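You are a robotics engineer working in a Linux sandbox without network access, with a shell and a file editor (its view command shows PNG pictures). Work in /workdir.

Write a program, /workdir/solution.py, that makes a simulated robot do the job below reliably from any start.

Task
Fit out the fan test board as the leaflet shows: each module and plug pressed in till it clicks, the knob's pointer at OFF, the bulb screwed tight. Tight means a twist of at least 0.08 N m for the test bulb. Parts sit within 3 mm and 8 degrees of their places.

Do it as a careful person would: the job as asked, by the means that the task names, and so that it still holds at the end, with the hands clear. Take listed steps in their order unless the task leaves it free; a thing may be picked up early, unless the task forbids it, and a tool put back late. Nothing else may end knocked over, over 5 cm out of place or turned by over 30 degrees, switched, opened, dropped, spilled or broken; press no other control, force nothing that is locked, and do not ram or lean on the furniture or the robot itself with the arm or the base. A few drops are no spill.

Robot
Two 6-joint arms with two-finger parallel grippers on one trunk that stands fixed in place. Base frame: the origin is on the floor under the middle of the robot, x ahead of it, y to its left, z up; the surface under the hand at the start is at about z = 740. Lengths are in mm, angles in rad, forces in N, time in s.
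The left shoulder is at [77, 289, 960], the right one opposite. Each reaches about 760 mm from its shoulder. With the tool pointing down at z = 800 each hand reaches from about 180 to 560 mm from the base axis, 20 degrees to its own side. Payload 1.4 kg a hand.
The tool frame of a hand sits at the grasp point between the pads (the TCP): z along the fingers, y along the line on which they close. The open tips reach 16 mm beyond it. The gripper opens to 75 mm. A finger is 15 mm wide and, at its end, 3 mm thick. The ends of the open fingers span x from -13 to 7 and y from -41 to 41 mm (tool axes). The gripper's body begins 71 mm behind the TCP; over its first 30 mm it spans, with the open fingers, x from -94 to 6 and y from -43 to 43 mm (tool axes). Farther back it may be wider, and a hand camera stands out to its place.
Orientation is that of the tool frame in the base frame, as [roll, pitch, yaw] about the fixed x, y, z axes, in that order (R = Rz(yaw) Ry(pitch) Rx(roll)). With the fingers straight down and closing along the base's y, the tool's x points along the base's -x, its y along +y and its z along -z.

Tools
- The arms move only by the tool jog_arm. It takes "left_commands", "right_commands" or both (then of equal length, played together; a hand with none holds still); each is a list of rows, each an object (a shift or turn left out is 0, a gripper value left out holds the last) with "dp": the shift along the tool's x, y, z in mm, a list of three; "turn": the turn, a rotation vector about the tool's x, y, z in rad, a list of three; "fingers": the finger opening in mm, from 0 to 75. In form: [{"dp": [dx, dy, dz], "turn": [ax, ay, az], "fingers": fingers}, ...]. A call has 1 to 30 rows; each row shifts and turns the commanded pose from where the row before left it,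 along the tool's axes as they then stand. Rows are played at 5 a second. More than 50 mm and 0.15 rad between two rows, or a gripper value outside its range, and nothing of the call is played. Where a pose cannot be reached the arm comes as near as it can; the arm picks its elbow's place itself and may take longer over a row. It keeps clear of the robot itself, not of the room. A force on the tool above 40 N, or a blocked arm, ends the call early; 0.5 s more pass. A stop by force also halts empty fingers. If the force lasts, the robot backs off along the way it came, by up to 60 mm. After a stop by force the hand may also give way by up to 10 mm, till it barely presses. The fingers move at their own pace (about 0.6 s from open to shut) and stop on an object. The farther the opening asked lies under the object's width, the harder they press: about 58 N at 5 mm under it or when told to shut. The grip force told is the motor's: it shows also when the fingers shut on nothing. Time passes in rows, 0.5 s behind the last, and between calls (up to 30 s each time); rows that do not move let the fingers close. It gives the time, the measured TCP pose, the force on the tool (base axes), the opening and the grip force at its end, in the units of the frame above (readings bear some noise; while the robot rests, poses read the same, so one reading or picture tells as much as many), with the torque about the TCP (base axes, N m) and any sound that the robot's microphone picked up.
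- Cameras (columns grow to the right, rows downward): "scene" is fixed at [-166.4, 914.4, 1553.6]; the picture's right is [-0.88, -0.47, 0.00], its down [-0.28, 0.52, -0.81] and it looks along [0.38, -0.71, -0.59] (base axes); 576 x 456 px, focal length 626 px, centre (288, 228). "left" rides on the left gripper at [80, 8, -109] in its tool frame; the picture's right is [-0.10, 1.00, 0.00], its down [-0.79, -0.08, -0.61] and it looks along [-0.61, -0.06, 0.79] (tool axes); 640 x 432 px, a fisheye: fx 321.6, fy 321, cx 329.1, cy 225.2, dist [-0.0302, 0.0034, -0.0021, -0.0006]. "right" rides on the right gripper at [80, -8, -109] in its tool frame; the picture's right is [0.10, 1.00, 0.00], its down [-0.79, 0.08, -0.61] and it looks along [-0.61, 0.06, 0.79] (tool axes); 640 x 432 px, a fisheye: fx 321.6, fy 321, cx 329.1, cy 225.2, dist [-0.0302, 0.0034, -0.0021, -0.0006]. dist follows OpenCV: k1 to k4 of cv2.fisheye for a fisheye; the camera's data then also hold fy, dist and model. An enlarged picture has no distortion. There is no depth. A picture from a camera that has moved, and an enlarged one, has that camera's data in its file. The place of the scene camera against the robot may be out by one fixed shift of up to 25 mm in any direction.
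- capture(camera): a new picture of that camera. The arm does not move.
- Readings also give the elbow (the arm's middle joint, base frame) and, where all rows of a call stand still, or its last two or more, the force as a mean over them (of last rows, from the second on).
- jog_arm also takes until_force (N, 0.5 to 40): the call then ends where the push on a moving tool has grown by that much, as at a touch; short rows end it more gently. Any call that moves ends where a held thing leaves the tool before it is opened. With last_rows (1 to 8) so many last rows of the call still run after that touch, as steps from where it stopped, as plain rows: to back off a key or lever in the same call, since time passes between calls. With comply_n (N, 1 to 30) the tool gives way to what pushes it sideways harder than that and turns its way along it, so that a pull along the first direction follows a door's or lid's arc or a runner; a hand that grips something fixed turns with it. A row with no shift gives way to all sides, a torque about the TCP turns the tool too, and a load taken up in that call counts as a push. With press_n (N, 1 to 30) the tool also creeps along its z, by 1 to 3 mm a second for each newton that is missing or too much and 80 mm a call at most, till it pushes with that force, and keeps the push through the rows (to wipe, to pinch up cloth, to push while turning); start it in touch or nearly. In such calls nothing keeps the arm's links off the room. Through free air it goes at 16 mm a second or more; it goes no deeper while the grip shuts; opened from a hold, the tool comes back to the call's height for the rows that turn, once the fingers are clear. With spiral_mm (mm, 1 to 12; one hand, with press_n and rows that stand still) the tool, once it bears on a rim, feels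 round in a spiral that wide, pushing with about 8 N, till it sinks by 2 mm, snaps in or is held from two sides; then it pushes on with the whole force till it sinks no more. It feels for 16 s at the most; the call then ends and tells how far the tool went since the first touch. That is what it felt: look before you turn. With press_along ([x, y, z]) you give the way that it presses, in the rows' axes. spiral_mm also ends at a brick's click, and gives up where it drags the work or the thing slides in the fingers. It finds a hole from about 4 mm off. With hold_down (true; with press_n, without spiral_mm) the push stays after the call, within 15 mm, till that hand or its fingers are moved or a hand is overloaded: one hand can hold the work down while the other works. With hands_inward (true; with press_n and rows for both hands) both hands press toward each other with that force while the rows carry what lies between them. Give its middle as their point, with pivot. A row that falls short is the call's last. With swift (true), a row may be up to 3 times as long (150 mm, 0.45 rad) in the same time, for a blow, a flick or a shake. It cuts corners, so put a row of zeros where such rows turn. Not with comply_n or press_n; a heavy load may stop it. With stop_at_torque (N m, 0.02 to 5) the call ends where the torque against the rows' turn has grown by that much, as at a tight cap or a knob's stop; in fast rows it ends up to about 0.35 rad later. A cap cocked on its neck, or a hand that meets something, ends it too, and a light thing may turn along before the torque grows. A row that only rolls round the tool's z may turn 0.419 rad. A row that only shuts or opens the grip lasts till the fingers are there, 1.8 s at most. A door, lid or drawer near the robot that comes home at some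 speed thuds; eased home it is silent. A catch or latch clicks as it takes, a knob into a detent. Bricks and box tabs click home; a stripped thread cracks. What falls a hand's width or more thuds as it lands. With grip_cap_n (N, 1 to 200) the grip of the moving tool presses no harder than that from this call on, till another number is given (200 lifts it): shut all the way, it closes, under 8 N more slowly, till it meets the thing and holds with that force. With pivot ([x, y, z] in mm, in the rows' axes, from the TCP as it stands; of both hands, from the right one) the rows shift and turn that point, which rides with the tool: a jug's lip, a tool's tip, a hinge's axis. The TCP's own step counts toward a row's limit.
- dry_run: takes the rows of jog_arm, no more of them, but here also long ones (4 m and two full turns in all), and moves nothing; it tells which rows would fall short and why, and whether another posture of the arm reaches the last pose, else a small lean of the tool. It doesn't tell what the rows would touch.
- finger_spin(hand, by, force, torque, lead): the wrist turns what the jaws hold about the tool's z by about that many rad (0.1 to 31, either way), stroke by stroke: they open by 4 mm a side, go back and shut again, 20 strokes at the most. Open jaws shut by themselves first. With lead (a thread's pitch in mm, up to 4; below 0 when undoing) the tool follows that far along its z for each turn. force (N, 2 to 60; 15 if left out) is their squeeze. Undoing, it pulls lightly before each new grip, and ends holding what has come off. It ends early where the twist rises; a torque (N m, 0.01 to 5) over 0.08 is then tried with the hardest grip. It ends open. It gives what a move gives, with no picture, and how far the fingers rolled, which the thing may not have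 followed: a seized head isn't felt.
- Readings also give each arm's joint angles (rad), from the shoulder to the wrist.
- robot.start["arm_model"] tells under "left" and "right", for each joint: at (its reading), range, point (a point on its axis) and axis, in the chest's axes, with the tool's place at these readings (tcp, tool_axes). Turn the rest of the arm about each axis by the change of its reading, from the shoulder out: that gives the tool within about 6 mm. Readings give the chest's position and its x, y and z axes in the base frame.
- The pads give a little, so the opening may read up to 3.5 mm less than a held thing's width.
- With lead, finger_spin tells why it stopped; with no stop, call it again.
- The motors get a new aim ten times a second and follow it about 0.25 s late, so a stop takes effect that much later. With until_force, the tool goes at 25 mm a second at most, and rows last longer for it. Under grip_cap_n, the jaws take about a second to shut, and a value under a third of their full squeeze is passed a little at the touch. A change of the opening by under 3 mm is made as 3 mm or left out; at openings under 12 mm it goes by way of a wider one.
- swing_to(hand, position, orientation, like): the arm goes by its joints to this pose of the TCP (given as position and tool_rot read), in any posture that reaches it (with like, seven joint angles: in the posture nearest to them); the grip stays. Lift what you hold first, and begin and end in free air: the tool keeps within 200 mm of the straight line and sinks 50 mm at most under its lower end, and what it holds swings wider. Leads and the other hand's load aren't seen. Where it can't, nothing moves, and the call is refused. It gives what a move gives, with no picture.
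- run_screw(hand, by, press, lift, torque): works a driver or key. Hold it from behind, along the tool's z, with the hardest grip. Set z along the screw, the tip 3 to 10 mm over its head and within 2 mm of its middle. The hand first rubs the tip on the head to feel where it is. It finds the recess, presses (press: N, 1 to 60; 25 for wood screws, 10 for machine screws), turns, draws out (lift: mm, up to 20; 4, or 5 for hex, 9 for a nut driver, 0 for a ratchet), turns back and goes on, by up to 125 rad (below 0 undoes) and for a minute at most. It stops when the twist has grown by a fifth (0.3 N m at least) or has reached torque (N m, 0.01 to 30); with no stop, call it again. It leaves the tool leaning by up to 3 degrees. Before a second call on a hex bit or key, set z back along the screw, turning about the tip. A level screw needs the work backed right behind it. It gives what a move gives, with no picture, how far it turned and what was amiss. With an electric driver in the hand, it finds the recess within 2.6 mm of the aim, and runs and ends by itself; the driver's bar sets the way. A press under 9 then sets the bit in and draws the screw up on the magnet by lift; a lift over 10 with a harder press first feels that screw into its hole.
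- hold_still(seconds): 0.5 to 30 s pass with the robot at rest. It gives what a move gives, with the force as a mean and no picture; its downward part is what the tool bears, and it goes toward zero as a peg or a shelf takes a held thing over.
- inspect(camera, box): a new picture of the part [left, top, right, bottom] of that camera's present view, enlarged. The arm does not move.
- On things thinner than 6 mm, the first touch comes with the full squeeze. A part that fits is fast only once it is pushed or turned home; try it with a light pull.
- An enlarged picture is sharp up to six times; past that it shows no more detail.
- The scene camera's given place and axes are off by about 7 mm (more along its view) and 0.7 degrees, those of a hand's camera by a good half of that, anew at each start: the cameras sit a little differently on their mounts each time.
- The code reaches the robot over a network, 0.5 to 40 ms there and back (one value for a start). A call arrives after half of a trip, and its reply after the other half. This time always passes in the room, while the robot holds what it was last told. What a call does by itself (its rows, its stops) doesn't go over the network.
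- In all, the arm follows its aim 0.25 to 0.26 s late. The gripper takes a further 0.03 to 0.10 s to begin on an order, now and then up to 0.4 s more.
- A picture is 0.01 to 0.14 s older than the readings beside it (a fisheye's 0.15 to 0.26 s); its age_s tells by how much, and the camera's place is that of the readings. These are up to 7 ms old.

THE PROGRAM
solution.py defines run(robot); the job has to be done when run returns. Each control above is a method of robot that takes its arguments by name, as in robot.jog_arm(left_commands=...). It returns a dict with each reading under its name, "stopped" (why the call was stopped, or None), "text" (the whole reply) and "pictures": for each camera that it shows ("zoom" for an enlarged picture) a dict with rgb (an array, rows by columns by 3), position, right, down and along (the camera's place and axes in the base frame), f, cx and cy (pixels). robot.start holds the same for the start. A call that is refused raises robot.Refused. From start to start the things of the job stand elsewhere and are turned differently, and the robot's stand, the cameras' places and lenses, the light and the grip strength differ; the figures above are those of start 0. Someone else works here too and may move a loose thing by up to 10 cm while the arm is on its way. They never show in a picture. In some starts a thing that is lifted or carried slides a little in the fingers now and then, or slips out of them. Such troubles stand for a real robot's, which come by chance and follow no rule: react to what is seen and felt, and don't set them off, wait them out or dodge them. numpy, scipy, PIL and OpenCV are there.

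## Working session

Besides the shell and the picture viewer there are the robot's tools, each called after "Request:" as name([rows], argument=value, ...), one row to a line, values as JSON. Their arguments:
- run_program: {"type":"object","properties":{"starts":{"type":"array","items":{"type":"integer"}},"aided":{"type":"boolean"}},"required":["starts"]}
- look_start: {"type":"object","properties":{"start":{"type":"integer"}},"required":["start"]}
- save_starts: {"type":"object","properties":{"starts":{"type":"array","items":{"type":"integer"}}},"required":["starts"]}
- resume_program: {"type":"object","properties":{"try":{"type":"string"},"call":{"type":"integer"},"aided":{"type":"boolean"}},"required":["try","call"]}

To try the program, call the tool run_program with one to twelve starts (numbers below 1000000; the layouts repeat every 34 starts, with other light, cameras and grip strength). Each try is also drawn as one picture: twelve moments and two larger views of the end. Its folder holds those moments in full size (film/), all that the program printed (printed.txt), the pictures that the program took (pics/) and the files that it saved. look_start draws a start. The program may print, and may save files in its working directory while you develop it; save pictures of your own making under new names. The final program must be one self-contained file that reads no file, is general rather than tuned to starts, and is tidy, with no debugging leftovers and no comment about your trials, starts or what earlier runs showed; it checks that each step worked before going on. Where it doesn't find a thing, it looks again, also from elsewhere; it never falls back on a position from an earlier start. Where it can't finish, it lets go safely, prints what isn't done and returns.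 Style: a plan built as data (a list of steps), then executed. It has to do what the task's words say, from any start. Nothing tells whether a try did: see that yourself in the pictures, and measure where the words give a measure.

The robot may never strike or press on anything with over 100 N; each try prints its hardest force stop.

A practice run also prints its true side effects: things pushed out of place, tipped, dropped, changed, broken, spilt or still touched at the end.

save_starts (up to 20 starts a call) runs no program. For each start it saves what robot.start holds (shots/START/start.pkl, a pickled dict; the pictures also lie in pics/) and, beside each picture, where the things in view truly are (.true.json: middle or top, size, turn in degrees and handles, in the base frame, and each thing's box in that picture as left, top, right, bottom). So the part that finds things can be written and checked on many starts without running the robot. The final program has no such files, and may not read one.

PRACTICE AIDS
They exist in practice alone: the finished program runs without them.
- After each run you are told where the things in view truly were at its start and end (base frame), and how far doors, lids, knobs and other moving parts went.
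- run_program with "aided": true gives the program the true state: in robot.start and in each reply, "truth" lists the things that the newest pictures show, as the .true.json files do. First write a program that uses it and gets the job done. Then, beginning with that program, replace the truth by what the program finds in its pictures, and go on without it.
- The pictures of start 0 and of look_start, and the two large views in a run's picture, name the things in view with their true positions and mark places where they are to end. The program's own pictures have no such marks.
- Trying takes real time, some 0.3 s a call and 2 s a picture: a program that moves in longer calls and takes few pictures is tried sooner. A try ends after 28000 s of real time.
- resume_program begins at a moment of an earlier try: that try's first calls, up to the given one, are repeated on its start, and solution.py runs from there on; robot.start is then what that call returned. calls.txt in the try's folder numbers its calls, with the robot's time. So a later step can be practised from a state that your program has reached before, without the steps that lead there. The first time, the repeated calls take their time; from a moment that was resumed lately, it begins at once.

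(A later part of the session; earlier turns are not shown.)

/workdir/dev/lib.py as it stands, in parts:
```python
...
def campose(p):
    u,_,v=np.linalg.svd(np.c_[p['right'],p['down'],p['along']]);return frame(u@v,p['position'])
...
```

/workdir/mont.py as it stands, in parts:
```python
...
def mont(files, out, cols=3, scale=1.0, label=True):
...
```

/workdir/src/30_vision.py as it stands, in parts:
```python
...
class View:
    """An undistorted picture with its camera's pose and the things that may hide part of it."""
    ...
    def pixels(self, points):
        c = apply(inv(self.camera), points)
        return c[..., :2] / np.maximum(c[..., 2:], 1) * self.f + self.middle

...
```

```bash
cd /workdir; cat src/40_hand.py src/50_arm.py dev/t_survey.py dev/x1.py; cat dev/lib.py build.sh
```

```text
# ---------------------------------------------------------------- the hand's shape

FINGER = np.array([(16, -6.5, 2.8), (5, -17, 4.6), (-5, -26, 6.8), (-21, -41, 12), (-33, -53, 17), (-48, -93, 23), (-60, -93, 23)])


def finger_shape(sign):
    """A finger with its pad in the plane y = 0; FINGER lists z, its back edge's x and its thickness."""
    rings = [at(rect(6.5 - back, thick, (6.5 + back) / 2, sign * thick / 2), z) for z, back, thick in FINGER[::-1]]
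    return Shape([rings[k:k + 2] for k in range(len(rings) - 1)], spacing=20)


def finger_points():
    points = []
    for z in (16, 12, 8, 3, -3, -10, -18, -27, -37, -48, -60):
        back, thick = (np.interp(-z, -FINGER[:, 0], FINGER[:, k]) for k in (1, 2))
        points.append(grid(np.linspace(back, 6.5, 3 + int((6.5 - back) / 18)), [0, thick], [z]))
    return np.vstack(points)


FINGER_SHAPES = {sign: finger_shape(sign) for sign in (-1, 1)}
FINGER_POINTS = finger_points()
PALM = Shape([prism(rect(101, 110, -44, 0), -90, -52)], spacing=50)
PALM_BALLS = np.vstack([np.c_[grid([-82, -56, -30, -4], [-32, 0, 32], [-76]), np.full(12, 15)],
                        [(-44, 0, z, 31) for z in (-105, -135, -166)], [(-80, 0, -98, 20)]])
CAMERA_BALLS = np.array([(x, 8, -119, 7) for x in range(-5, 80, 12)] + [(87, 8, -118, 18)], float)


def hand_balls(side, q, T, gap):
    """Centres and radii of balls that cover the hand, its camera and the wrist; the fingers' come first."""
    finger = FINGER_POINTS + [0, gap / 2, 0]
    local = np.vstack([finger, finger * [1, -1, 1], PALM_BALLS[:, :3], CAMERA_BALLS[:, :3] * [1, side, 1]])
    spin = side * q[5]
    wrist = apply(T, [-44, 0, -166.3]) + np.outer([45, 72], T[:3, :3] @ [-math.cos(spin), -math.sin(spin), 0])
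    radii = np.r_[np.zeros(2 * len(finger)), PALM_BALLS[:, 3], CAMERA_BALLS[:, 3], 42, 42]
    return np.vstack([apply(T, local), wrist]), radii


def finger_covers(T, gap, margin):
    return [(PALM, T, margin)] + [(shape, T @ shift(y=sign * gap / 2), margin) for sign, shape in FINGER_SHAPES.items()]


# ---------------------------------------------------------------- moving an arm

JOINT_DRAG = np.radians([0.27, 1.15, 0.85, 1.05, 1.0, 0.82])
JOINT_STICK = np.radians([0.5, 1.7, 1.05, 1.25, 1.1, 0.88])
JOINT_DROOP = np.radians([0, 0.2, 0, 0, 0, 0])
JOINT_LAG = np.array([0.06, 0.06, 0.06, 0.15, 0.15, 0.15])
JOINT_SPRING = np.array([80, 80, 80, 10, 10, 10]) * 1000.0
ROW_TIME = 0.2


class Trouble(Exception):
    """A step didn't go as it should."""


Shot = namedtuple("Shot", "picture hand q play gap")


class Arm:
    """One arm with its hand and camera. Poses are true ones, joint angles are as they read."""

    def __init__(self, robot, hand):
        self.robot, self.hand, self.side = robot, hand, SIDES[hand]
        self.model = Calibration(self.side)
        self.lens = robot.start["pictures"][hand]
        self.q = self.command = self.read(robot.start)
        self.play, self.reluctance = np.zeros(6), np.zeros((2, 6))
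        self.gap, self.reply = robot.start[hand + "_grip_width"], robot.start

    def read(self, reply):
        """The joint angles that agree best with the joint and the tool readings."""
        q = np.delete(np.array(reply[self.hand + "_joint angles"], float), 2)
        T, R = chain(self.side, q)[0], Rotation.from_euler("xyz", reply[self.hand + "_tool_rot"]).as_matrix()
        weights = np.array([3.3] * 3 + [1100] * 3)
        off = np.r_[reply[self.hand + "_position"] - T[:3, 3], turn_of(R @ T[:3, :3].T)] * weights
        J = jacobian(self.side, q) * weights[:, None]
        return q + np.linalg.solve(J.T @ J + np.eye(6) * 1700 ** 2, J.T @ off)

    def note(self, reply, commands=()):
        """Takes in a reply, and follows the gears' play through the commands that led to it."""
        q = self.read(reply)
        for command in commands:
            dragged = np.clip(self.q, command - JOINT_STICK * 1.5, command + JOINT_STICK * 1.5)
            self.q, self.play = dragged, np.clip(self.play - (dragged - self.q) / GEAR_PLAY, -1, 1)
        self.q, self.play = q, np.clip(self.play - (q - self.q) / GEAR_PLAY, -1, 1)
        self.gap, self.reply = reply[self.hand + "_grip_width"], reply
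        return reply

    @property
    def tool(self):
        return self.model.tool(self.q, self.play)

    def reach(self, T):
        q = self.model.joints(T)
        if q is None:
            raise Trouble("out of reach")
        return q

    def send(self, commands, fingers=None, **options):
        """Plays joint commands, a row each, until one call is stopped."""
        for start in range(0, len(commands), 30):
            batch = commands[start:start + 30]
            poses = [chain(self.side, q)[0] for q in [self.command, *batch]]
            steps = [twist_of(inv(a) @ b) for a, b in zip(poses, poses[1:])]
            rows = [{"dp": step[:3].tolist(), "turn": step[3:].tolist()} for step in steps]
            if fingers is not None:
                rows[0]["fingers"] = float(fingers)
            self.note(self.robot.jog_arm(**{self.hand + "_commands": rows}, **options), batch)
            self.command = self.q if self.reply["stopped"] else batch[-1]
            if self.reply["stopped"]:
                raise Trouble(f"the {self.hand} arm was stopped: {self.reply['stopped']}")

    def lead_to(self, command):
        """Commands that lead from the present one to another in rows that are short enough."""
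        step = twist_of(inv(chain(self.side, self.command)[0]) @ chain(self.side, command)[0])
        count = 1 + int(max(np.linalg.norm(step[:3]) / 40, np.linalg.norm(step[3:]) / 0.12))
        return list(np.linspace(self.command, command, count + 1)[1:])

    def swing(self, q, fingers=None):
        """Goes quickly to q by the joints, through free air, and comes to rest."""
        aim = q + np.sign(q - self.q) * JOINT_DRAG - JOINT_DROOP
        T = chain(self.side, aim)[0]
        self.note(self.robot.swing_to(hand=self.hand, position=T[:3, 3].tolist(), like=np.insert(aim, 2, 0).tolist(),
                                      orientation=Rotation.from_matrix(T[:3, :3]).as_euler("xyz").tolist()))
        self.command = aim
        if self.reply["stopped"]:
            self.command = self.q
            raise Trouble(f"the {self.hand} arm was stopped: {self.reply['stopped']}")
        self.send([aim, aim], fingers)

    def glide(self, goal, speed=70.0, fingers=None):
        """Moves the tool straight to the pose goal, leading the joints by their friction and lag."""
        start = self.tool
        rise, spin = goal[:3, 3] - start[:3, 3], turn_of(goal[:3, :3] @ start[:3, :3].T)
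        count = 2 + int(1.4 * max(np.linalg.norm(rise), np.linalg.norm(spin) * 260) / (speed * ROW_TIME))
        t = np.linspace(0, 1, count + 1)
        path = np.array([self.reach(frame(turn(spin * s) @ start[:3, :3], start[:3, 3] + rise * s))
                         for s in 0.25 * t + 0.75 * t * t * (3 - 2 * t)])
        rate = np.diff(path, axis=0) / ROW_TIME
        ahead = np.tanh(rate * count * ROW_TIME / math.radians(0.25))
        commands = path[1:] + ahead * JOINT_DRAG - JOINT_DROOP
        commands[:-1] += (rate[:-1] + rate[1:]) / 2 * JOINT_LAG
        self.send([*self.lead_to(commands[0]), *commands[1:], commands[-1], path[-1] - JOINT_DROOP], fingers)

    def nudge(self, step):
        """Turns the joints by small angles against their friction, and learns how hard each one sticks."""
        way, size = np.sign(step) * (abs(step) > math.radians(0.04)), abs(step)
        index = (way > 0).astype(int), np.arange(6)
        sticking = JOINT_DRAG + (JOINT_STICK - JOINT_DRAG) * np.exp(-size / math.radians(1)) + self.reluctance[index]
        before = self.q
        kick = before + way * (size + sticking) - JOINT_DROOP
        self.send(self.lead_to(kick) + [kick, kick, before + step - JOINT_DROOP])
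        short = np.clip(size - way * (self.q - before), -0.006, 0.006)
        self.reluctance[index] = np.clip(self.reluctance[index] + 0.45 * short * abs(way), -0.01, 0.012)

    def settle(self, goal, held=np.eye(4), mm=(0.7, 0.7, 1.2), degrees=(1, 1, 0.8), tries=6):
        """Nudges the arm till the frame held, given in the tool's, is at goal within mm and degrees along the base's axes."""
        weights = 1 / np.r_[mm, np.radians(degrees)]
        for attempt in range(tries + 1):
            now = self.tool @ held
            off = np.r_[goal[:3, 3] - now[:3, 3], turn_of(goal[:3, :3] @ now[:3, :3].T)] * weights
            if abs(off).max() < 1 or attempt == tries:
                return abs(off).max()
            J = jacobian(self.side, self.q + self.model.errors[:6], apply(inv(self.model.base), now[:3, 3])) * weights[:, None]
            for joints in ([3, 4, 5], [0, 3, 4, 5], [1, 3, 4, 5], [2, 3, 4, 5], [0, 1, 3, 4, 5], range(6)):
                step = np.zeros(6)
                step[joints] = np.linalg.solve(J[:, joints].T @ J[:, joints] + np.eye(len(joints)) * 30 ** 2, J[:, joints].T @ off)
                if abs(off - J @ step).max() < 0.7:
                    break
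            self.nudge(step + np.sign(step) * GEAR_PLAY * (1 + np.sign(step) * self.play) * (abs(step) > math.radians(0.03)))

    def grip(self, opening):
        self.send([self.command], opening)

    def shoot(self, points):
        """An enlarged picture that takes in the points, as far as the camera sees them."""
        c = apply(inv(self.tool @ self.model.mount), points)
        aside = np.minimum(np.arctan2(np.hypot(c[:, 0], c[:, 1]), c[:, 2]), 0.8)
        uv = unit(c[:, :2]) * (aside * self.lens["f"])[:, None] + [self.lens["cx"], self.lens["cy"]]
        size = np.array(self.lens["rgb"].shape[1::-1])
        low = np.clip(uv.min(0), 0, size - 40)
        box = np.r_[low, np.clip(uv.max(0), low + 40, size)].round().astype(int)
        picture = self.robot.inspect(camera=self.hand, box=box.tolist())["pictures"]["zoom"]
        return Shot(picture, self.hand, self.q, self.play, self.gap)

    def view(self, shot, covers=()):
        T = self.model.tool(shot.q, shot.play)
        return View(shot.picture, T @ self.model.mount, [*finger_covers(T, shot.gap, 1.0), *covers])


import pickle,time
SIGHT = unit(np.array([-0.3, 0, 0.95]))

def sight_pose(arm, target, yaw, tilt, distance):
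    R = pointing([0, 0, 0], yaw, tilt)[:3, :3]
    return frame(R, target - R @ (SIGHT * distance + arm.model.mount[:3, 3]))

def ortho(view, low, high, z, step):
    X, Y = np.meshgrid(np.arange(low[0], high[0], step), np.arange(low[1], high[1], step), indexing="ij")
    uv = view.pixels(np.stack([X, Y, np.full_like(X, z)], -1)).astype(np.float32)
    return cv2.remap(view.rgb, uv, None, cv2.INTER_LINEAR)

def find_board(view):
    low, step = np.array([250, -350]), 2.5
    top = ortho(view, low, (850, 400), PLATE, step).min(2).astype(np.float32)
    best = (-1, None)
    for yaw, scale in grid(np.radians(np.arange(-114, -65, 4)), [0.92, 1, 1.08]):
        template = np.zeros((96, 144), np.float32)
        for outline, value in [(PLATE_OUTLINE, 1)] + [(rect(w - 3.6, 40.4, x, y), 0) for x, y, w in WINDOWS]:
            uv = (outline @ rz(yaw)[:2, :2].T * scale / step + [48, 72])[:, ::-1]
            cv2.fillConvexPoly(template, (uv * 8).round().astype(np.int32), value, shift=3)
        match = cv2.matchTemplate(top, template - cv2.GaussianBlur(template, (0, 0), 8), cv2.TM_CCORR)
        _, value, _, (u, v) = cv2.minMaxLoc(match)
        if value > best[0]:
            best = value, frame(rz(yaw), [*(low + step * np.array([v + 48, u + 72])), PLATE])
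    return best[1]

def fit_board(view, guess, reach):
    fits = [fit_shape([view], BOARD, guess @ shift(*d), stiffness(25, 5), 12) for d in grid([-reach, 0, reach], [-reach, 0, reach])]
    return fit_shape([view], BOARD, max(fits, key=lambda f: f.score).pose, stiffness(25, 5), 2, most=600)

def safe(arm, T, board, floor=870):
    q = arm.model.joints(T, True)
    if q is None or q[2] < 0.65: return False
    p, r = hand_balls(arm.side, q, T, 0)
    b = apply(inv(board), p)
    return (p[:, 2] - r).min() > floor and (b[:, 1] + r - 0.25 * (p[:, 2] - TABLE)).max() < 110 and np.maximum(p[:, 0] - 142 - r, p[:, 2] - 893 - r).min() > 25 and (p[:,1]-r).min()>-540

def park(arm): arm.swing(arm.reach(pointing([260, 350 * arm.side, 1000], 0, 0.1)), 0)

def prepare(robot,log,count=9):
    arms = {h: Arm(robot, h) for h in SIDES}
    def shoot(arm,pts,tag):
        s=arm.shoot(pts);log['shots'].append(dict(hand=s.hand,q=s.q,play=s.play,gap=s.gap,tag=tag,f=s.picture['f'],cx=s.picture['cx'],cy=s.picture['cy']));return s
    park(arms['right']);arm=arms['left']
    arm.swing(arm.reach(pointing([380, 110, 1020], -0.25, 0.45)), 0)
    v=arm.view(shoot(arm,grid([330,720],[-220,280],[PLATE]),'first'))
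    f=fit_board(v,find_board(v),8);board=frame(rz(heading(f.pose[:3,0])),[*f.pose[:2,3],PLATE]);print('board',f.score,board[:3,3].round())
    sightings=[]
    for h in ('left','right'):
        arm=arms[h];cands=[];guess=f.pose if h=='left' else board
        for yaw,tilt,d,X in grid(np.radians(np.arange(-150,151,15)),np.radians([-30,-15,0,15,30,45]),[270,340],[0,70]):
            T=sight_pose(arm,apply(board,[-X*arm.side,0,0]),yaw,tilt,d)
            if safe(arm,T,board): cands.append(arm.model.joints(T,True))
        cands=np.array(cands);w=np.array([2,1.5,1,1.3,1.5,.8]);chosen=[np.argmin(abs(cands-cands.mean(0))@w)]
        while len(chosen)<count: chosen.append(np.argmax(np.linalg.norm((cands[:,None]-cands[chosen])*w,axis=2).min(1)))
        todo=[cands[k] for k in chosen]
        while todo:
            q=todo.pop(int(np.argmin([abs(c-arm.q).max() for c in todo])));arm.swing(q)
            s=shoot(arm,apply(board,at(PLATE_OUTLINE*1.05,0)),'cal');v=arm.view(s);g=fit_board(v,guess,18)
            if g.score>.55: sightings.append(Sighting(h,s.q,s.play,inv(v.camera)@g.pose,g.information));guess=g.pose
            else: print('poor',h,g.score,g.shown)
        if h=='left': park(arm)
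    models,board=calibrate(sightings,board)
    for h in arms: arms[h].model=models[h]
    R=np.array([twist_of(inv(board)@models[s.hand].tool(s.q,s.play)@models[s.hand].mount@s.seen) for s in sightings])
    print(len(sightings),'rms',R.std(0)[:3].round(2),np.degrees(R.std(0)[3:]).round(2),board[:3,3].round(1),np.degrees(heading(board[:3,0])).round(1))
    log['errors']={h:models[h].errors for h in models};log['board']=board
    return arms,board,shoot

def survey(arms,board,shoot):
    x0=board[0,3]
    for h,ys in (('right',(-20,-230,-440)),('left',(-60,130,320))):
        arm=arms[h];snake=[(x,y) for k,y in enumerate(ys) for x in (x0-165,x0+10,x0+190)[::1-2*(k%2)]]
        for x,y in snake:
            t=np.array([x,y,TABLE+15]);radial=heading(t-[60,300*arm.side,0]);best=None
            for dy,tilt,d in grid(np.radians([0,-25,25]),np.radians(np.arange(-20,50,5)),[320,360,400]):
                T=sight_pose(arm,t,radial+dy,tilt,d);c=abs(tilt+.2)+.3*abs(dy)+abs(d-360)/500
                if (best is None or c<best[0]) and safe(arm,T,board,890): best=c,T
            if best is None: print('no view',h,x,y);continue
            arm.swing(arm.reach(best[1]));shoot(arm,t+at(circle(135),0),'survey')
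        park(arm)

def run(robot):
    log={'shots':[]}
    try:
        arms,board,shoot=prepare(robot,log);survey(arms,board,shoot)
        extra(robot,arms,board,log)
    finally:
        pickle.dump(log,open('log.pkl','wb'));print('cpu',time.process_time())
def extra(robot,arms,board,log):
    rng=np.random.default_rng(1);log['settle']=[]
    for h in arms:
        arm=arms[h]
        for k in range(4):
            for _ in range(100):
                T=pointing(apply(board,[-arm.side*rng.uniform(0,110),rng.uniform(-35,35),110]),rng.uniform(-1.5,1.5),rng.uniform(0,.8))
                if safe(arm,T,board,830) and arm.model.joints(shift(z=-45)@T) is not None: break
            else: continue
            err=lambda G:np.r_[G[:3,3]-arm.tool[:3,3],np.degrees(turn_of(G[:3,:3]@arm.tool[:3,:3].T))]
            arm.swing(arm.reach(T));e=[err(T)]
            G=shift(z=-45)@T;arm.glide(G);e.append(err(G))
            for n in range(5):
                r=arm.settle(G,mm=(.35,.35,1),degrees=(1,1,.5),tries=1);e.append(err(G))
                if r<1: break
            log['settle'].append((h,arm.q,np.array(e)));arm.glide(T)
        park(arm)
import sys,glob,pickle,json,time,os
sys.path.insert(0,'/workdir'); sys.path.insert(0,'/workdir/dev')
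for _f in sorted(glob.glob('/workdir/src/[0-9]*.py')):
    exec(compile(open(_f).read(),_f,'exec'))
from mont import mont
np.set_printoptions(precision=2,suppress=True,linewidth=170)
def campose(p):
    u,_,v=np.linalg.svd(np.c_[p['right'],p['down'],p['along']]);return frame(u@v,p['position'])
def draw(view,items,gamma=0.7,scale=1,crop=None):
    im=(255*(view.rgb[...,::-1]/255.)**gamma).astype(np.uint8)
    if scale!=1: im=cv2.resize(im,None,fx=scale,fy=scale,interpolation=cv2.INTER_CUBIC)
    im=np.ascontiguousarray(im);allp=[]
    for it in items:
        shape,pose=it[:2];col=it[2] if len(it)>2 else (0,0,255)
        idx,_=shape.seen_from(apply(inv(pose),view.camera[:3,3]))
        P=apply(pose,shape.points[idx]);ok=view.shows(P,but=pose)
        uv=(view.pixels(P)+.5)*scale-.5;allp.append(uv)
        for (u,v),o in zip(uv,ok):
            if o: cv2.circle(im,(int(round(u*8)),int(round(v*8))),6,col,-1,cv2.LINE_AA,3)
    if crop:
        uv=np.vstack(allp);c=(uv.min(0)+uv.max(0))/2;r=(uv.max(0)-uv.min(0)).max()*.6
        M=np.array([[crop/2/r,0,crop/2-c[0]*crop/2/r],[0,crop/2/r,crop/2-c[1]*crop/2/r]])
        im=cv2.warpAffine(im,M,(crop,crop),flags=cv2.INTER_AREA)
    return im
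def show6(T): return np.r_[T[:3,3],np.degrees(turn_of(T[:3,:3]))]
#!/bin/sh
cd /workdir; cat src/[0-9]*.py "$@" > solution.py; python3 -m py_compile solution.py
```

```bash
cd /workdir; ls runs/010_start15 runs/010_start15/film; tail -8 runs/010_start15/calls.txt | cut -c1-400; cat runs/010_start15/printed.txt | tail -20; cat mont.py; python3 -c "
from dev.lib import *
L=pickle.load(open('runs/010_start3/log.pkl','rb'))
for h,q,e in L['settle']:
    print(h,np.degrees(q));print(e)
for h in L['errors']: 
    e=L['errors'][h];print(h,np.degrees(e[:6]),e[6:9],np.degrees(e[9:12]),e[12:15],np.degrees(e[15:]))
"
```

```text
runs/010_start15:
calls.txt
film
film.png
log.pkl
pics
printed.txt
solution.py

runs/010_start15/film:
00_0s.png
01_6s.png
02_11s.png
03_18s.png
04_23s.png
05_29s.png
06_34s.png
07_40s.png
08_45s.png
09_51s.png
10_57s.png
11_61s.png
73 55.7 s inspect
74 56.6 s swing_to
75 57.5 s jog_arm
76 57.6 s inspect
77 58.4 s swing_to
78 59.3 s jog_arm
79 59.3 s inspect
80 60.8 s swing_to
board 0.8537120659026967 [581.  30. 780.]
18 rms [1.3  0.98 0.39] [0.1  0.09 0.18] [578.1  28.  780. ] -90.1
cpu 2.824441975
Traceback (most recent call last):
  File "solution.py", line 793, in run
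    arms,board,shoot=prepare(robot,log);survey(arms,board,shoot)
                                        ~~~~~~^^^^^^^^^^^^^^^^^^
  File "solution.py", line 787, in survey
    arm.swing(arm.reach(best[1]));shoot(arm,t+at(circle(135),0),'survey')
    ~~~~~~~~~^^^^^^^^^^^^^^^^^^^^
  File "solution.py", line 644, in swing
    raise Trouble(f"the {self.hand} arm was stopped: {self.reply['stopped']}")
<run_path>.Trouble: the right arm was stopped: stopped (right hand): the arm was blocked; the commanded pose is now the measured one
import sys, cv2, numpy as np
def mont(files, out, cols=3, scale=1.0, label=True):
    ims=[cv2.imread(f) if isinstance(f,str) else f for f in files]
    h=max(i.shape[0] for i in ims); w=max(i.shape[1] for i in ims)
    rows=(len(ims)+cols-1)//cols
    M=np.zeros((rows*h,cols*w,3),np.uint8)
    for k,i in enumerate(ims):
        r,c=divmod(k,cols); M[r*h:r*h+i.shape[0],c*w:c*w+i.shape[1]]=i
        if label and isinstance(files[k],str):
            cv2.putText(M,files[k][-34:],(c*w+3,r*h+14),0,0.45,(0,255,255),1)
    if scale!=1: M=cv2.resize(M,None,fx=scale,fy=scale,interpolation=cv2.INTER_AREA if scale<1 else cv2.INTER_CUBIC)
    cv2.imwrite(out,M)
if __name__=='__main__':
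    mont(sys.argv[4:],sys.argv[1],int(sys.argv[2]),float(sys.argv[3]))
left [ 28.26  56.14  59.91  28.5   69.94 -27.21]
[[ 5.4   7.57 -3.2  -0.03 -0.15  0.7 ]
 [ 2.09  4.42 -6.58  0.25  0.33  0.36]
 [ 0.84  1.07 -3.06  0.05  0.1   0.12]
 [-1.    0.96 -3.63 -0.05  0.65  0.05]
 [ 0.12  0.08 -0.13 -0.36  0.18  0.01]]
left [ 37.86  43.23  83.91  17.9  116.19  24.94]
[[ 4.09  0.96  6.41 -0.83 -0.84  0.7 ]
 [ 0.82  2.8  -6.    0.19  0.2   0.44]
 [ 0.62 -0.12  0.31 -0.42 -0.12  0.02]
 [ 0.53 -0.26  0.3  -0.42 -0.11  0.01]
 [-1.29  0.05 -0.88 -0.31  0.43 -0.19]
 [-0.22  0.8  -0.22 -0.15  0.06  0.09]
 [-0.26 -0.01 -0.03 -0.36  0.09 -0.06]]
left [ 34.5   52.21  63.03  39.59 110.91  29.39]
[[-0.    0.88 -2.56  0.25  0.41  0.12]
 [-0.22  0.08 -6.11  0.18  0.32  0.12]
 [ 1.18 -0.92  1.73 -0.18 -0.37 -0.08]
 [ 0.99 -0.9   1.91 -0.24 -0.34  0.04]
 [ 0.82 -0.75  1.65 -0.2  -0.3   0.02]
 [ 0.28 -0.01  1.41 -0.   -0.18  0.07]
 [ 0.31 -0.03  1.67  0.04 -0.13  0.07]]
left [ 30.21  50.18  65.7   39.41  81.69 -18.39]
[[ 0.76 -0.1   7.32 -0.23 -0.76  0.11]
 [-0.41 -0.03 -6.15  0.42  0.3   0.14]
 [-1.82  0.87 -3.72  0.58  0.46  0.04]
 [-1.06  0.49 -0.06  0.41  0.04 -0.08]
 [ 0.63  0.13  0.42  0.35 -0.39  0.  ]
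 [ 0.35 -0.53  0.63  0.15 -0.3  -0.11]
 [ 0.15  0.06  0.27  0.29 -0.24  0.1 ]]
right [ 10.6   40.5   85.3   23.3   60.22 -37.88]
[[ 4.16 -1.52  3.73  0.28 -0.85 -0.11]
 [-0.6  -2.29 -7.22  0.03  0.52 -0.13]
 [-0.43 -0.69 -4.38  0.13  0.25 -0.04]
 [ 0.16 -0.21 -0.87  0.31 -0.1  -0.02]]
right [ 19.2   51.38  60.49  59.07  83.43 -26.4 ]
[[ 2.21 -2.55 -2.3  -0.37  0.19 -0.45]
 [-0.52 -3.16 -6.03 -0.47  0.48 -0.45]
 [-0.08 -1.21 -1.66  0.26  0.13 -0.28]
 [ 0.9  -1.33  1.72  0.53 -0.25 -0.11]
 [ 0.61 -0.75  1.78  0.51 -0.24 -0.13]
 [ 0.43  0.77  1.8   0.27 -0.4  -0.06]
 [-0.97  0.2   1.94  0.14 -0.06  0.08]]
right [ 18.32  47.49  66.92  58.89  83.16 -37.14]
[[ 2.54 -2.67  5.69  0.43 -0.92 -0.25]
 [ 0.97 -2.79 -1.71  0.05  0.27 -0.24]
 [ 0.47  0.27  1.08  0.13  0.    0.15]
 [ 0.21 -0.21 -0.18 -0.05  0.14  0.13]]
right [ 23.68  44.15  72.73  53.7  104.51  63.33]
[[ 0.03  2.06  5.35  0.21 -0.78  0.2 ]
 [-1.53  1.73 -6.1  -0.33  0.51  0.19]
 [-3.33  0.11 -5.21 -0.48  0.93  0.08]
 [-0.59 -0.27 -1.81 -0.62  0.03  0.01]
 [ 0.69  0.3   2.66 -0.36 -0.59  0.02]
 [ 0.45  0.2   2.   -0.4  -0.5   0.02]
 [ 0.05  0.02  0.2  -0.49 -0.29  0.02]]
left [ 0.96  0.2  -0.44 -3.09 -1.72  3.23] [ 0.27 -1.3   7.45] [ 0.31  0.04 -0.17] [-0.76  0.27 -4.14] [ 0.3  -0.24]
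right [-1.05  0.55 -0.17  0.82  1.63 -0.99] [-0.04  1.13 -1.94] [ 0.03 -0.05 -0.09] [ 0.74 -0.23 -5.39] [ 0.07 -0.28]
```

View /workdir/runs/010_start15/film.png

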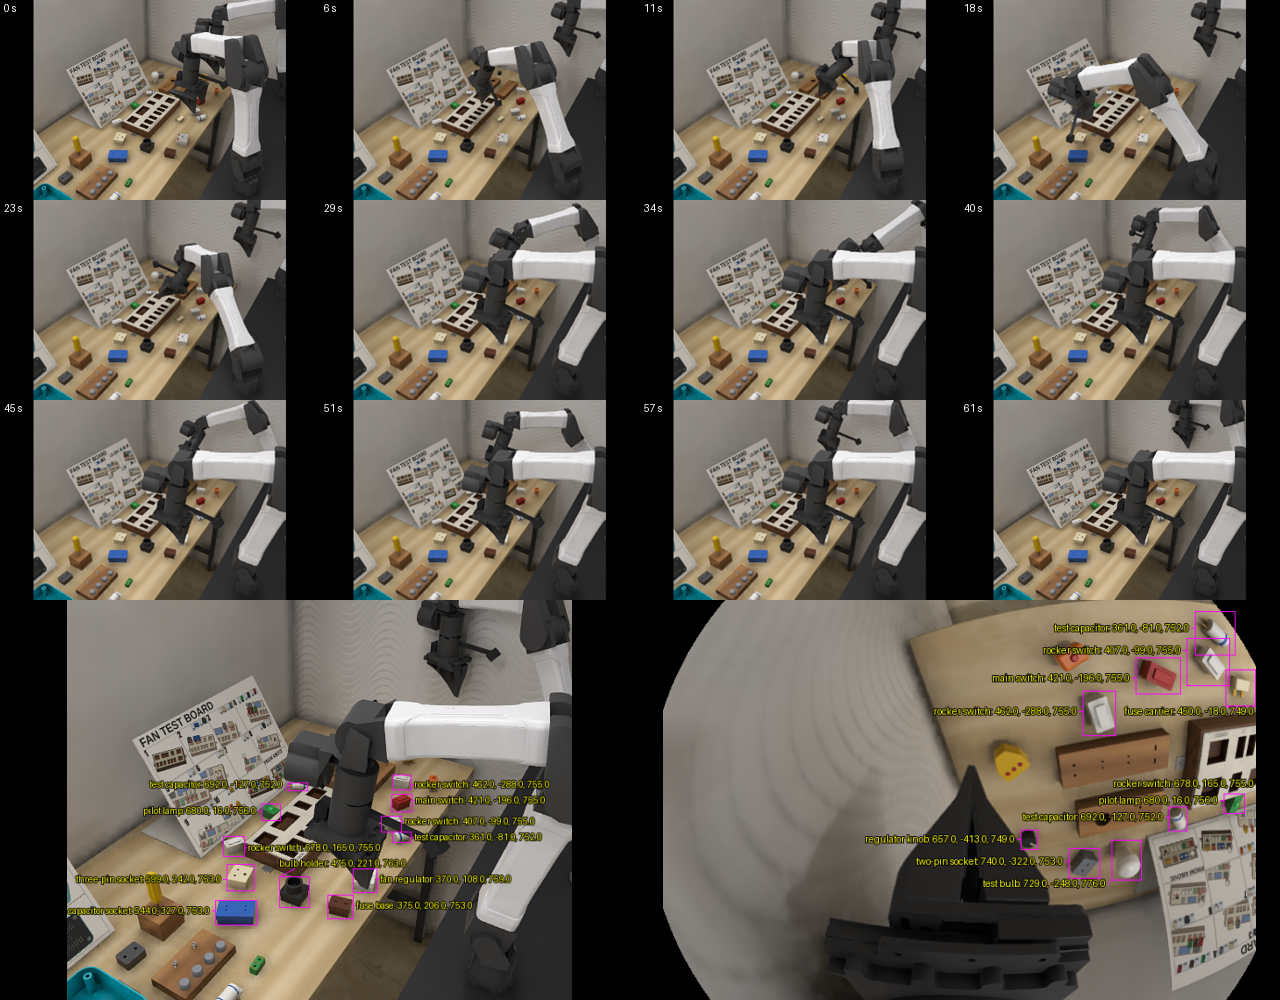

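```bash
cd /workdir; ls runs/010_start15/pics | tail -8; cat runs/010_start15/pics/$(ls runs/010_start15/pics | grep json | tail -1); echo; ls shots/15 shots/15/pics; cat shots/15/pics/000_scene.json; python3 - <<'E'
from dev.lib import *
for k in range(20):
    s=pickle.load(open(f'shots/{k}/start.pkl','rb'))
    p=s['pictures']['scene'];print(k,np.array(p['position']),np.array(p['along']),p['f'])
E
```

```text
079_zoom.json
079_zoom.png
082_zoom.json
082_zoom.png
086_zoom.json
086_zoom.png
089_zoom.json
089_zoom.png
{"position": [343.9, -235.9, 1062.3], "right": [-0.2928, 0.9556, -0.032], "down": [0.8101, 0.2657, 0.5226], "along": [0.5079, 0.127, -0.852], "f": 574.1, "cx": 345.9, "cy": 591.8, "age_s": 0.235}
shots/15:
pics
start.pkl

shots/15/pics:
000_left.json
000_left.png
000_left.true.json
000_right.json
000_right.png
000_right.true.json
000_scene.json
000_scene.png
000_scene.true.json
{"position": [-11.0, 919.7, 1556.6], "right": [-0.861, -0.5085, 0.0], "down": [-0.29, 0.491, -0.8215], "along": [0.4178, -0.7073, -0.5702], "f": 626.4, "cx": 288.0, "cy": 228.0, "age_s": 0.091}0 [-166.4  914.4 1553.6] [ 0.38 -0.71 -0.59] 626.4
1 [ 190.6  -52.2 1804.7] [ 0.22  0.05 -0.97] 429.3
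2 [-318.3 1534.9 2169.4] [ 0.3  -0.73 -0.61] 626.4
3 [ 231.5 -285.4 1794.6] [ 0.21  0.17 -0.96] 533.0
4 [-568.2 1357.1 2249.4] [ 0.42 -0.62 -0.66] 626.4
5 [ 146.6   94.9 1805.9] [ 0.23 -0.08 -0.97] 492.0
6 [ 125.1 -249.8 1794.9] [ 0.23  0.21 -0.95] 364.6
7 [  24.1 -282.8 2051.3] [ 0.36  0.19 -0.92] 626.4
8 [ -40.2 -312.8 2048.6] [ 0.33  0.2  -0.92] 626.4
9 [ 199.4 -105.8 1773.6] [ 0.25  0.18 -0.95] 547.8
10 [ 195.  -131.5 1742. ] [ 0.26  0.06 -0.96] 536.1
11 [  54.8 1108.8 1175.8] [ 0.23 -0.94 -0.26] 626.4
12 [  64.5   94.3 2090.3] [ 0.29 -0.11 -0.95] 626.4
13 [  62.2  815.5 1716.1] [ 0.33 -0.59 -0.73] 626.4
14 [ 299.9  122.1 1773.4] [ 0.19 -0.04 -0.98] 468.9
15 [ -11.   919.7 1556.6] [ 0.42 -0.71 -0.57] 626.4
16 [  91.1  879.5 1699.9] [ 0.2  -0.67 -0.71] 626.4
17 [ 127.4  653.9 1065.5] [ 0.33 -0.91 -0.27] 564.1
18 [ 151.9 -264.9 1794.7] [ 0.22  0.22 -0.95] 538.1
19 [  28.7  125.8 2135.7] [ 0.27 -0.07 -0.96] 626.4
```

```bash
cd /workdir; cat > dev/o1.py <<'E'
from dev.lib import *
def ortho_img(v,z,low=(150,-800),high=(1000,600),step=2.5):
    X,Y=np.meshgrid(np.arange(high[0],low[0],-step),np.arange(high[1],low[1],-step),indexing='ij')
    uv=v.pixels(np.stack([X,Y,np.full_like(X,z)],-1)).astype(np.float32)
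    im=np.ascontiguousarray(cv2.remap(v.rgb,uv,None,cv2.INTER_LINEAR)[...,::-1])
    for y in range(-700,600,100):
        u=int((high[1]-y)/step);cv2.line(im,(u,0),(u,8),(0,255,255));
        if y%200==0: cv2.putText(im,str(y),(u-14,20),0,.35,(0,255,255))
    for x in range(200,1000,100):
        u=int((high[0]-x)/step);cv2.line(im,(0,u),(8,u),(0,255,255));cv2.putText(im,str(x),(10,u+3),0,.35,(0,255,255))
    return im
if __name__=='__main__':
    ims=[]
    for k in [1,3,5,6,7,8,9,10,12,14,18,19]:
        p=pickle.load(open(f'shots/{k}/start.pkl','rb'))['pictures']['scene']
        im=ortho_img(View(p,campose(p)),740);cv2.putText(im,str(k),(250,330),0,.8,(0,0,255),2);ims.append(im)
    mont(ims,'tmp/o1.png',3)
E
PYTHONPATH=. python3 dev/o1.py
```

```text
Traceback (most recent call last):
  File "/workdir/dev/o1.py", line 1, in <module>
    from dev.lib import *
  File "/workdir/dev/lib.py", line 4, in <module>
    exec(compile(open(_f).read(),_f,'exec'))
    ~~~~^^^^^^^^^^^^^^^^^^^^^^^^^^^^^^^^^^^^
  File "/workdir/src/00_head.py", line 4, in <module>
    import cv2
ModuleNotFoundError: No module named 'cv2'
```

View /workdir/tmp/o1.png

```text
The path /workdir/tmp/o1.png does not exist. Please provide a valid path.
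```

```bash
cd /workdir; echo $PYTHONPATH; python3 -m dev.o1
```

```text
(no output)
```

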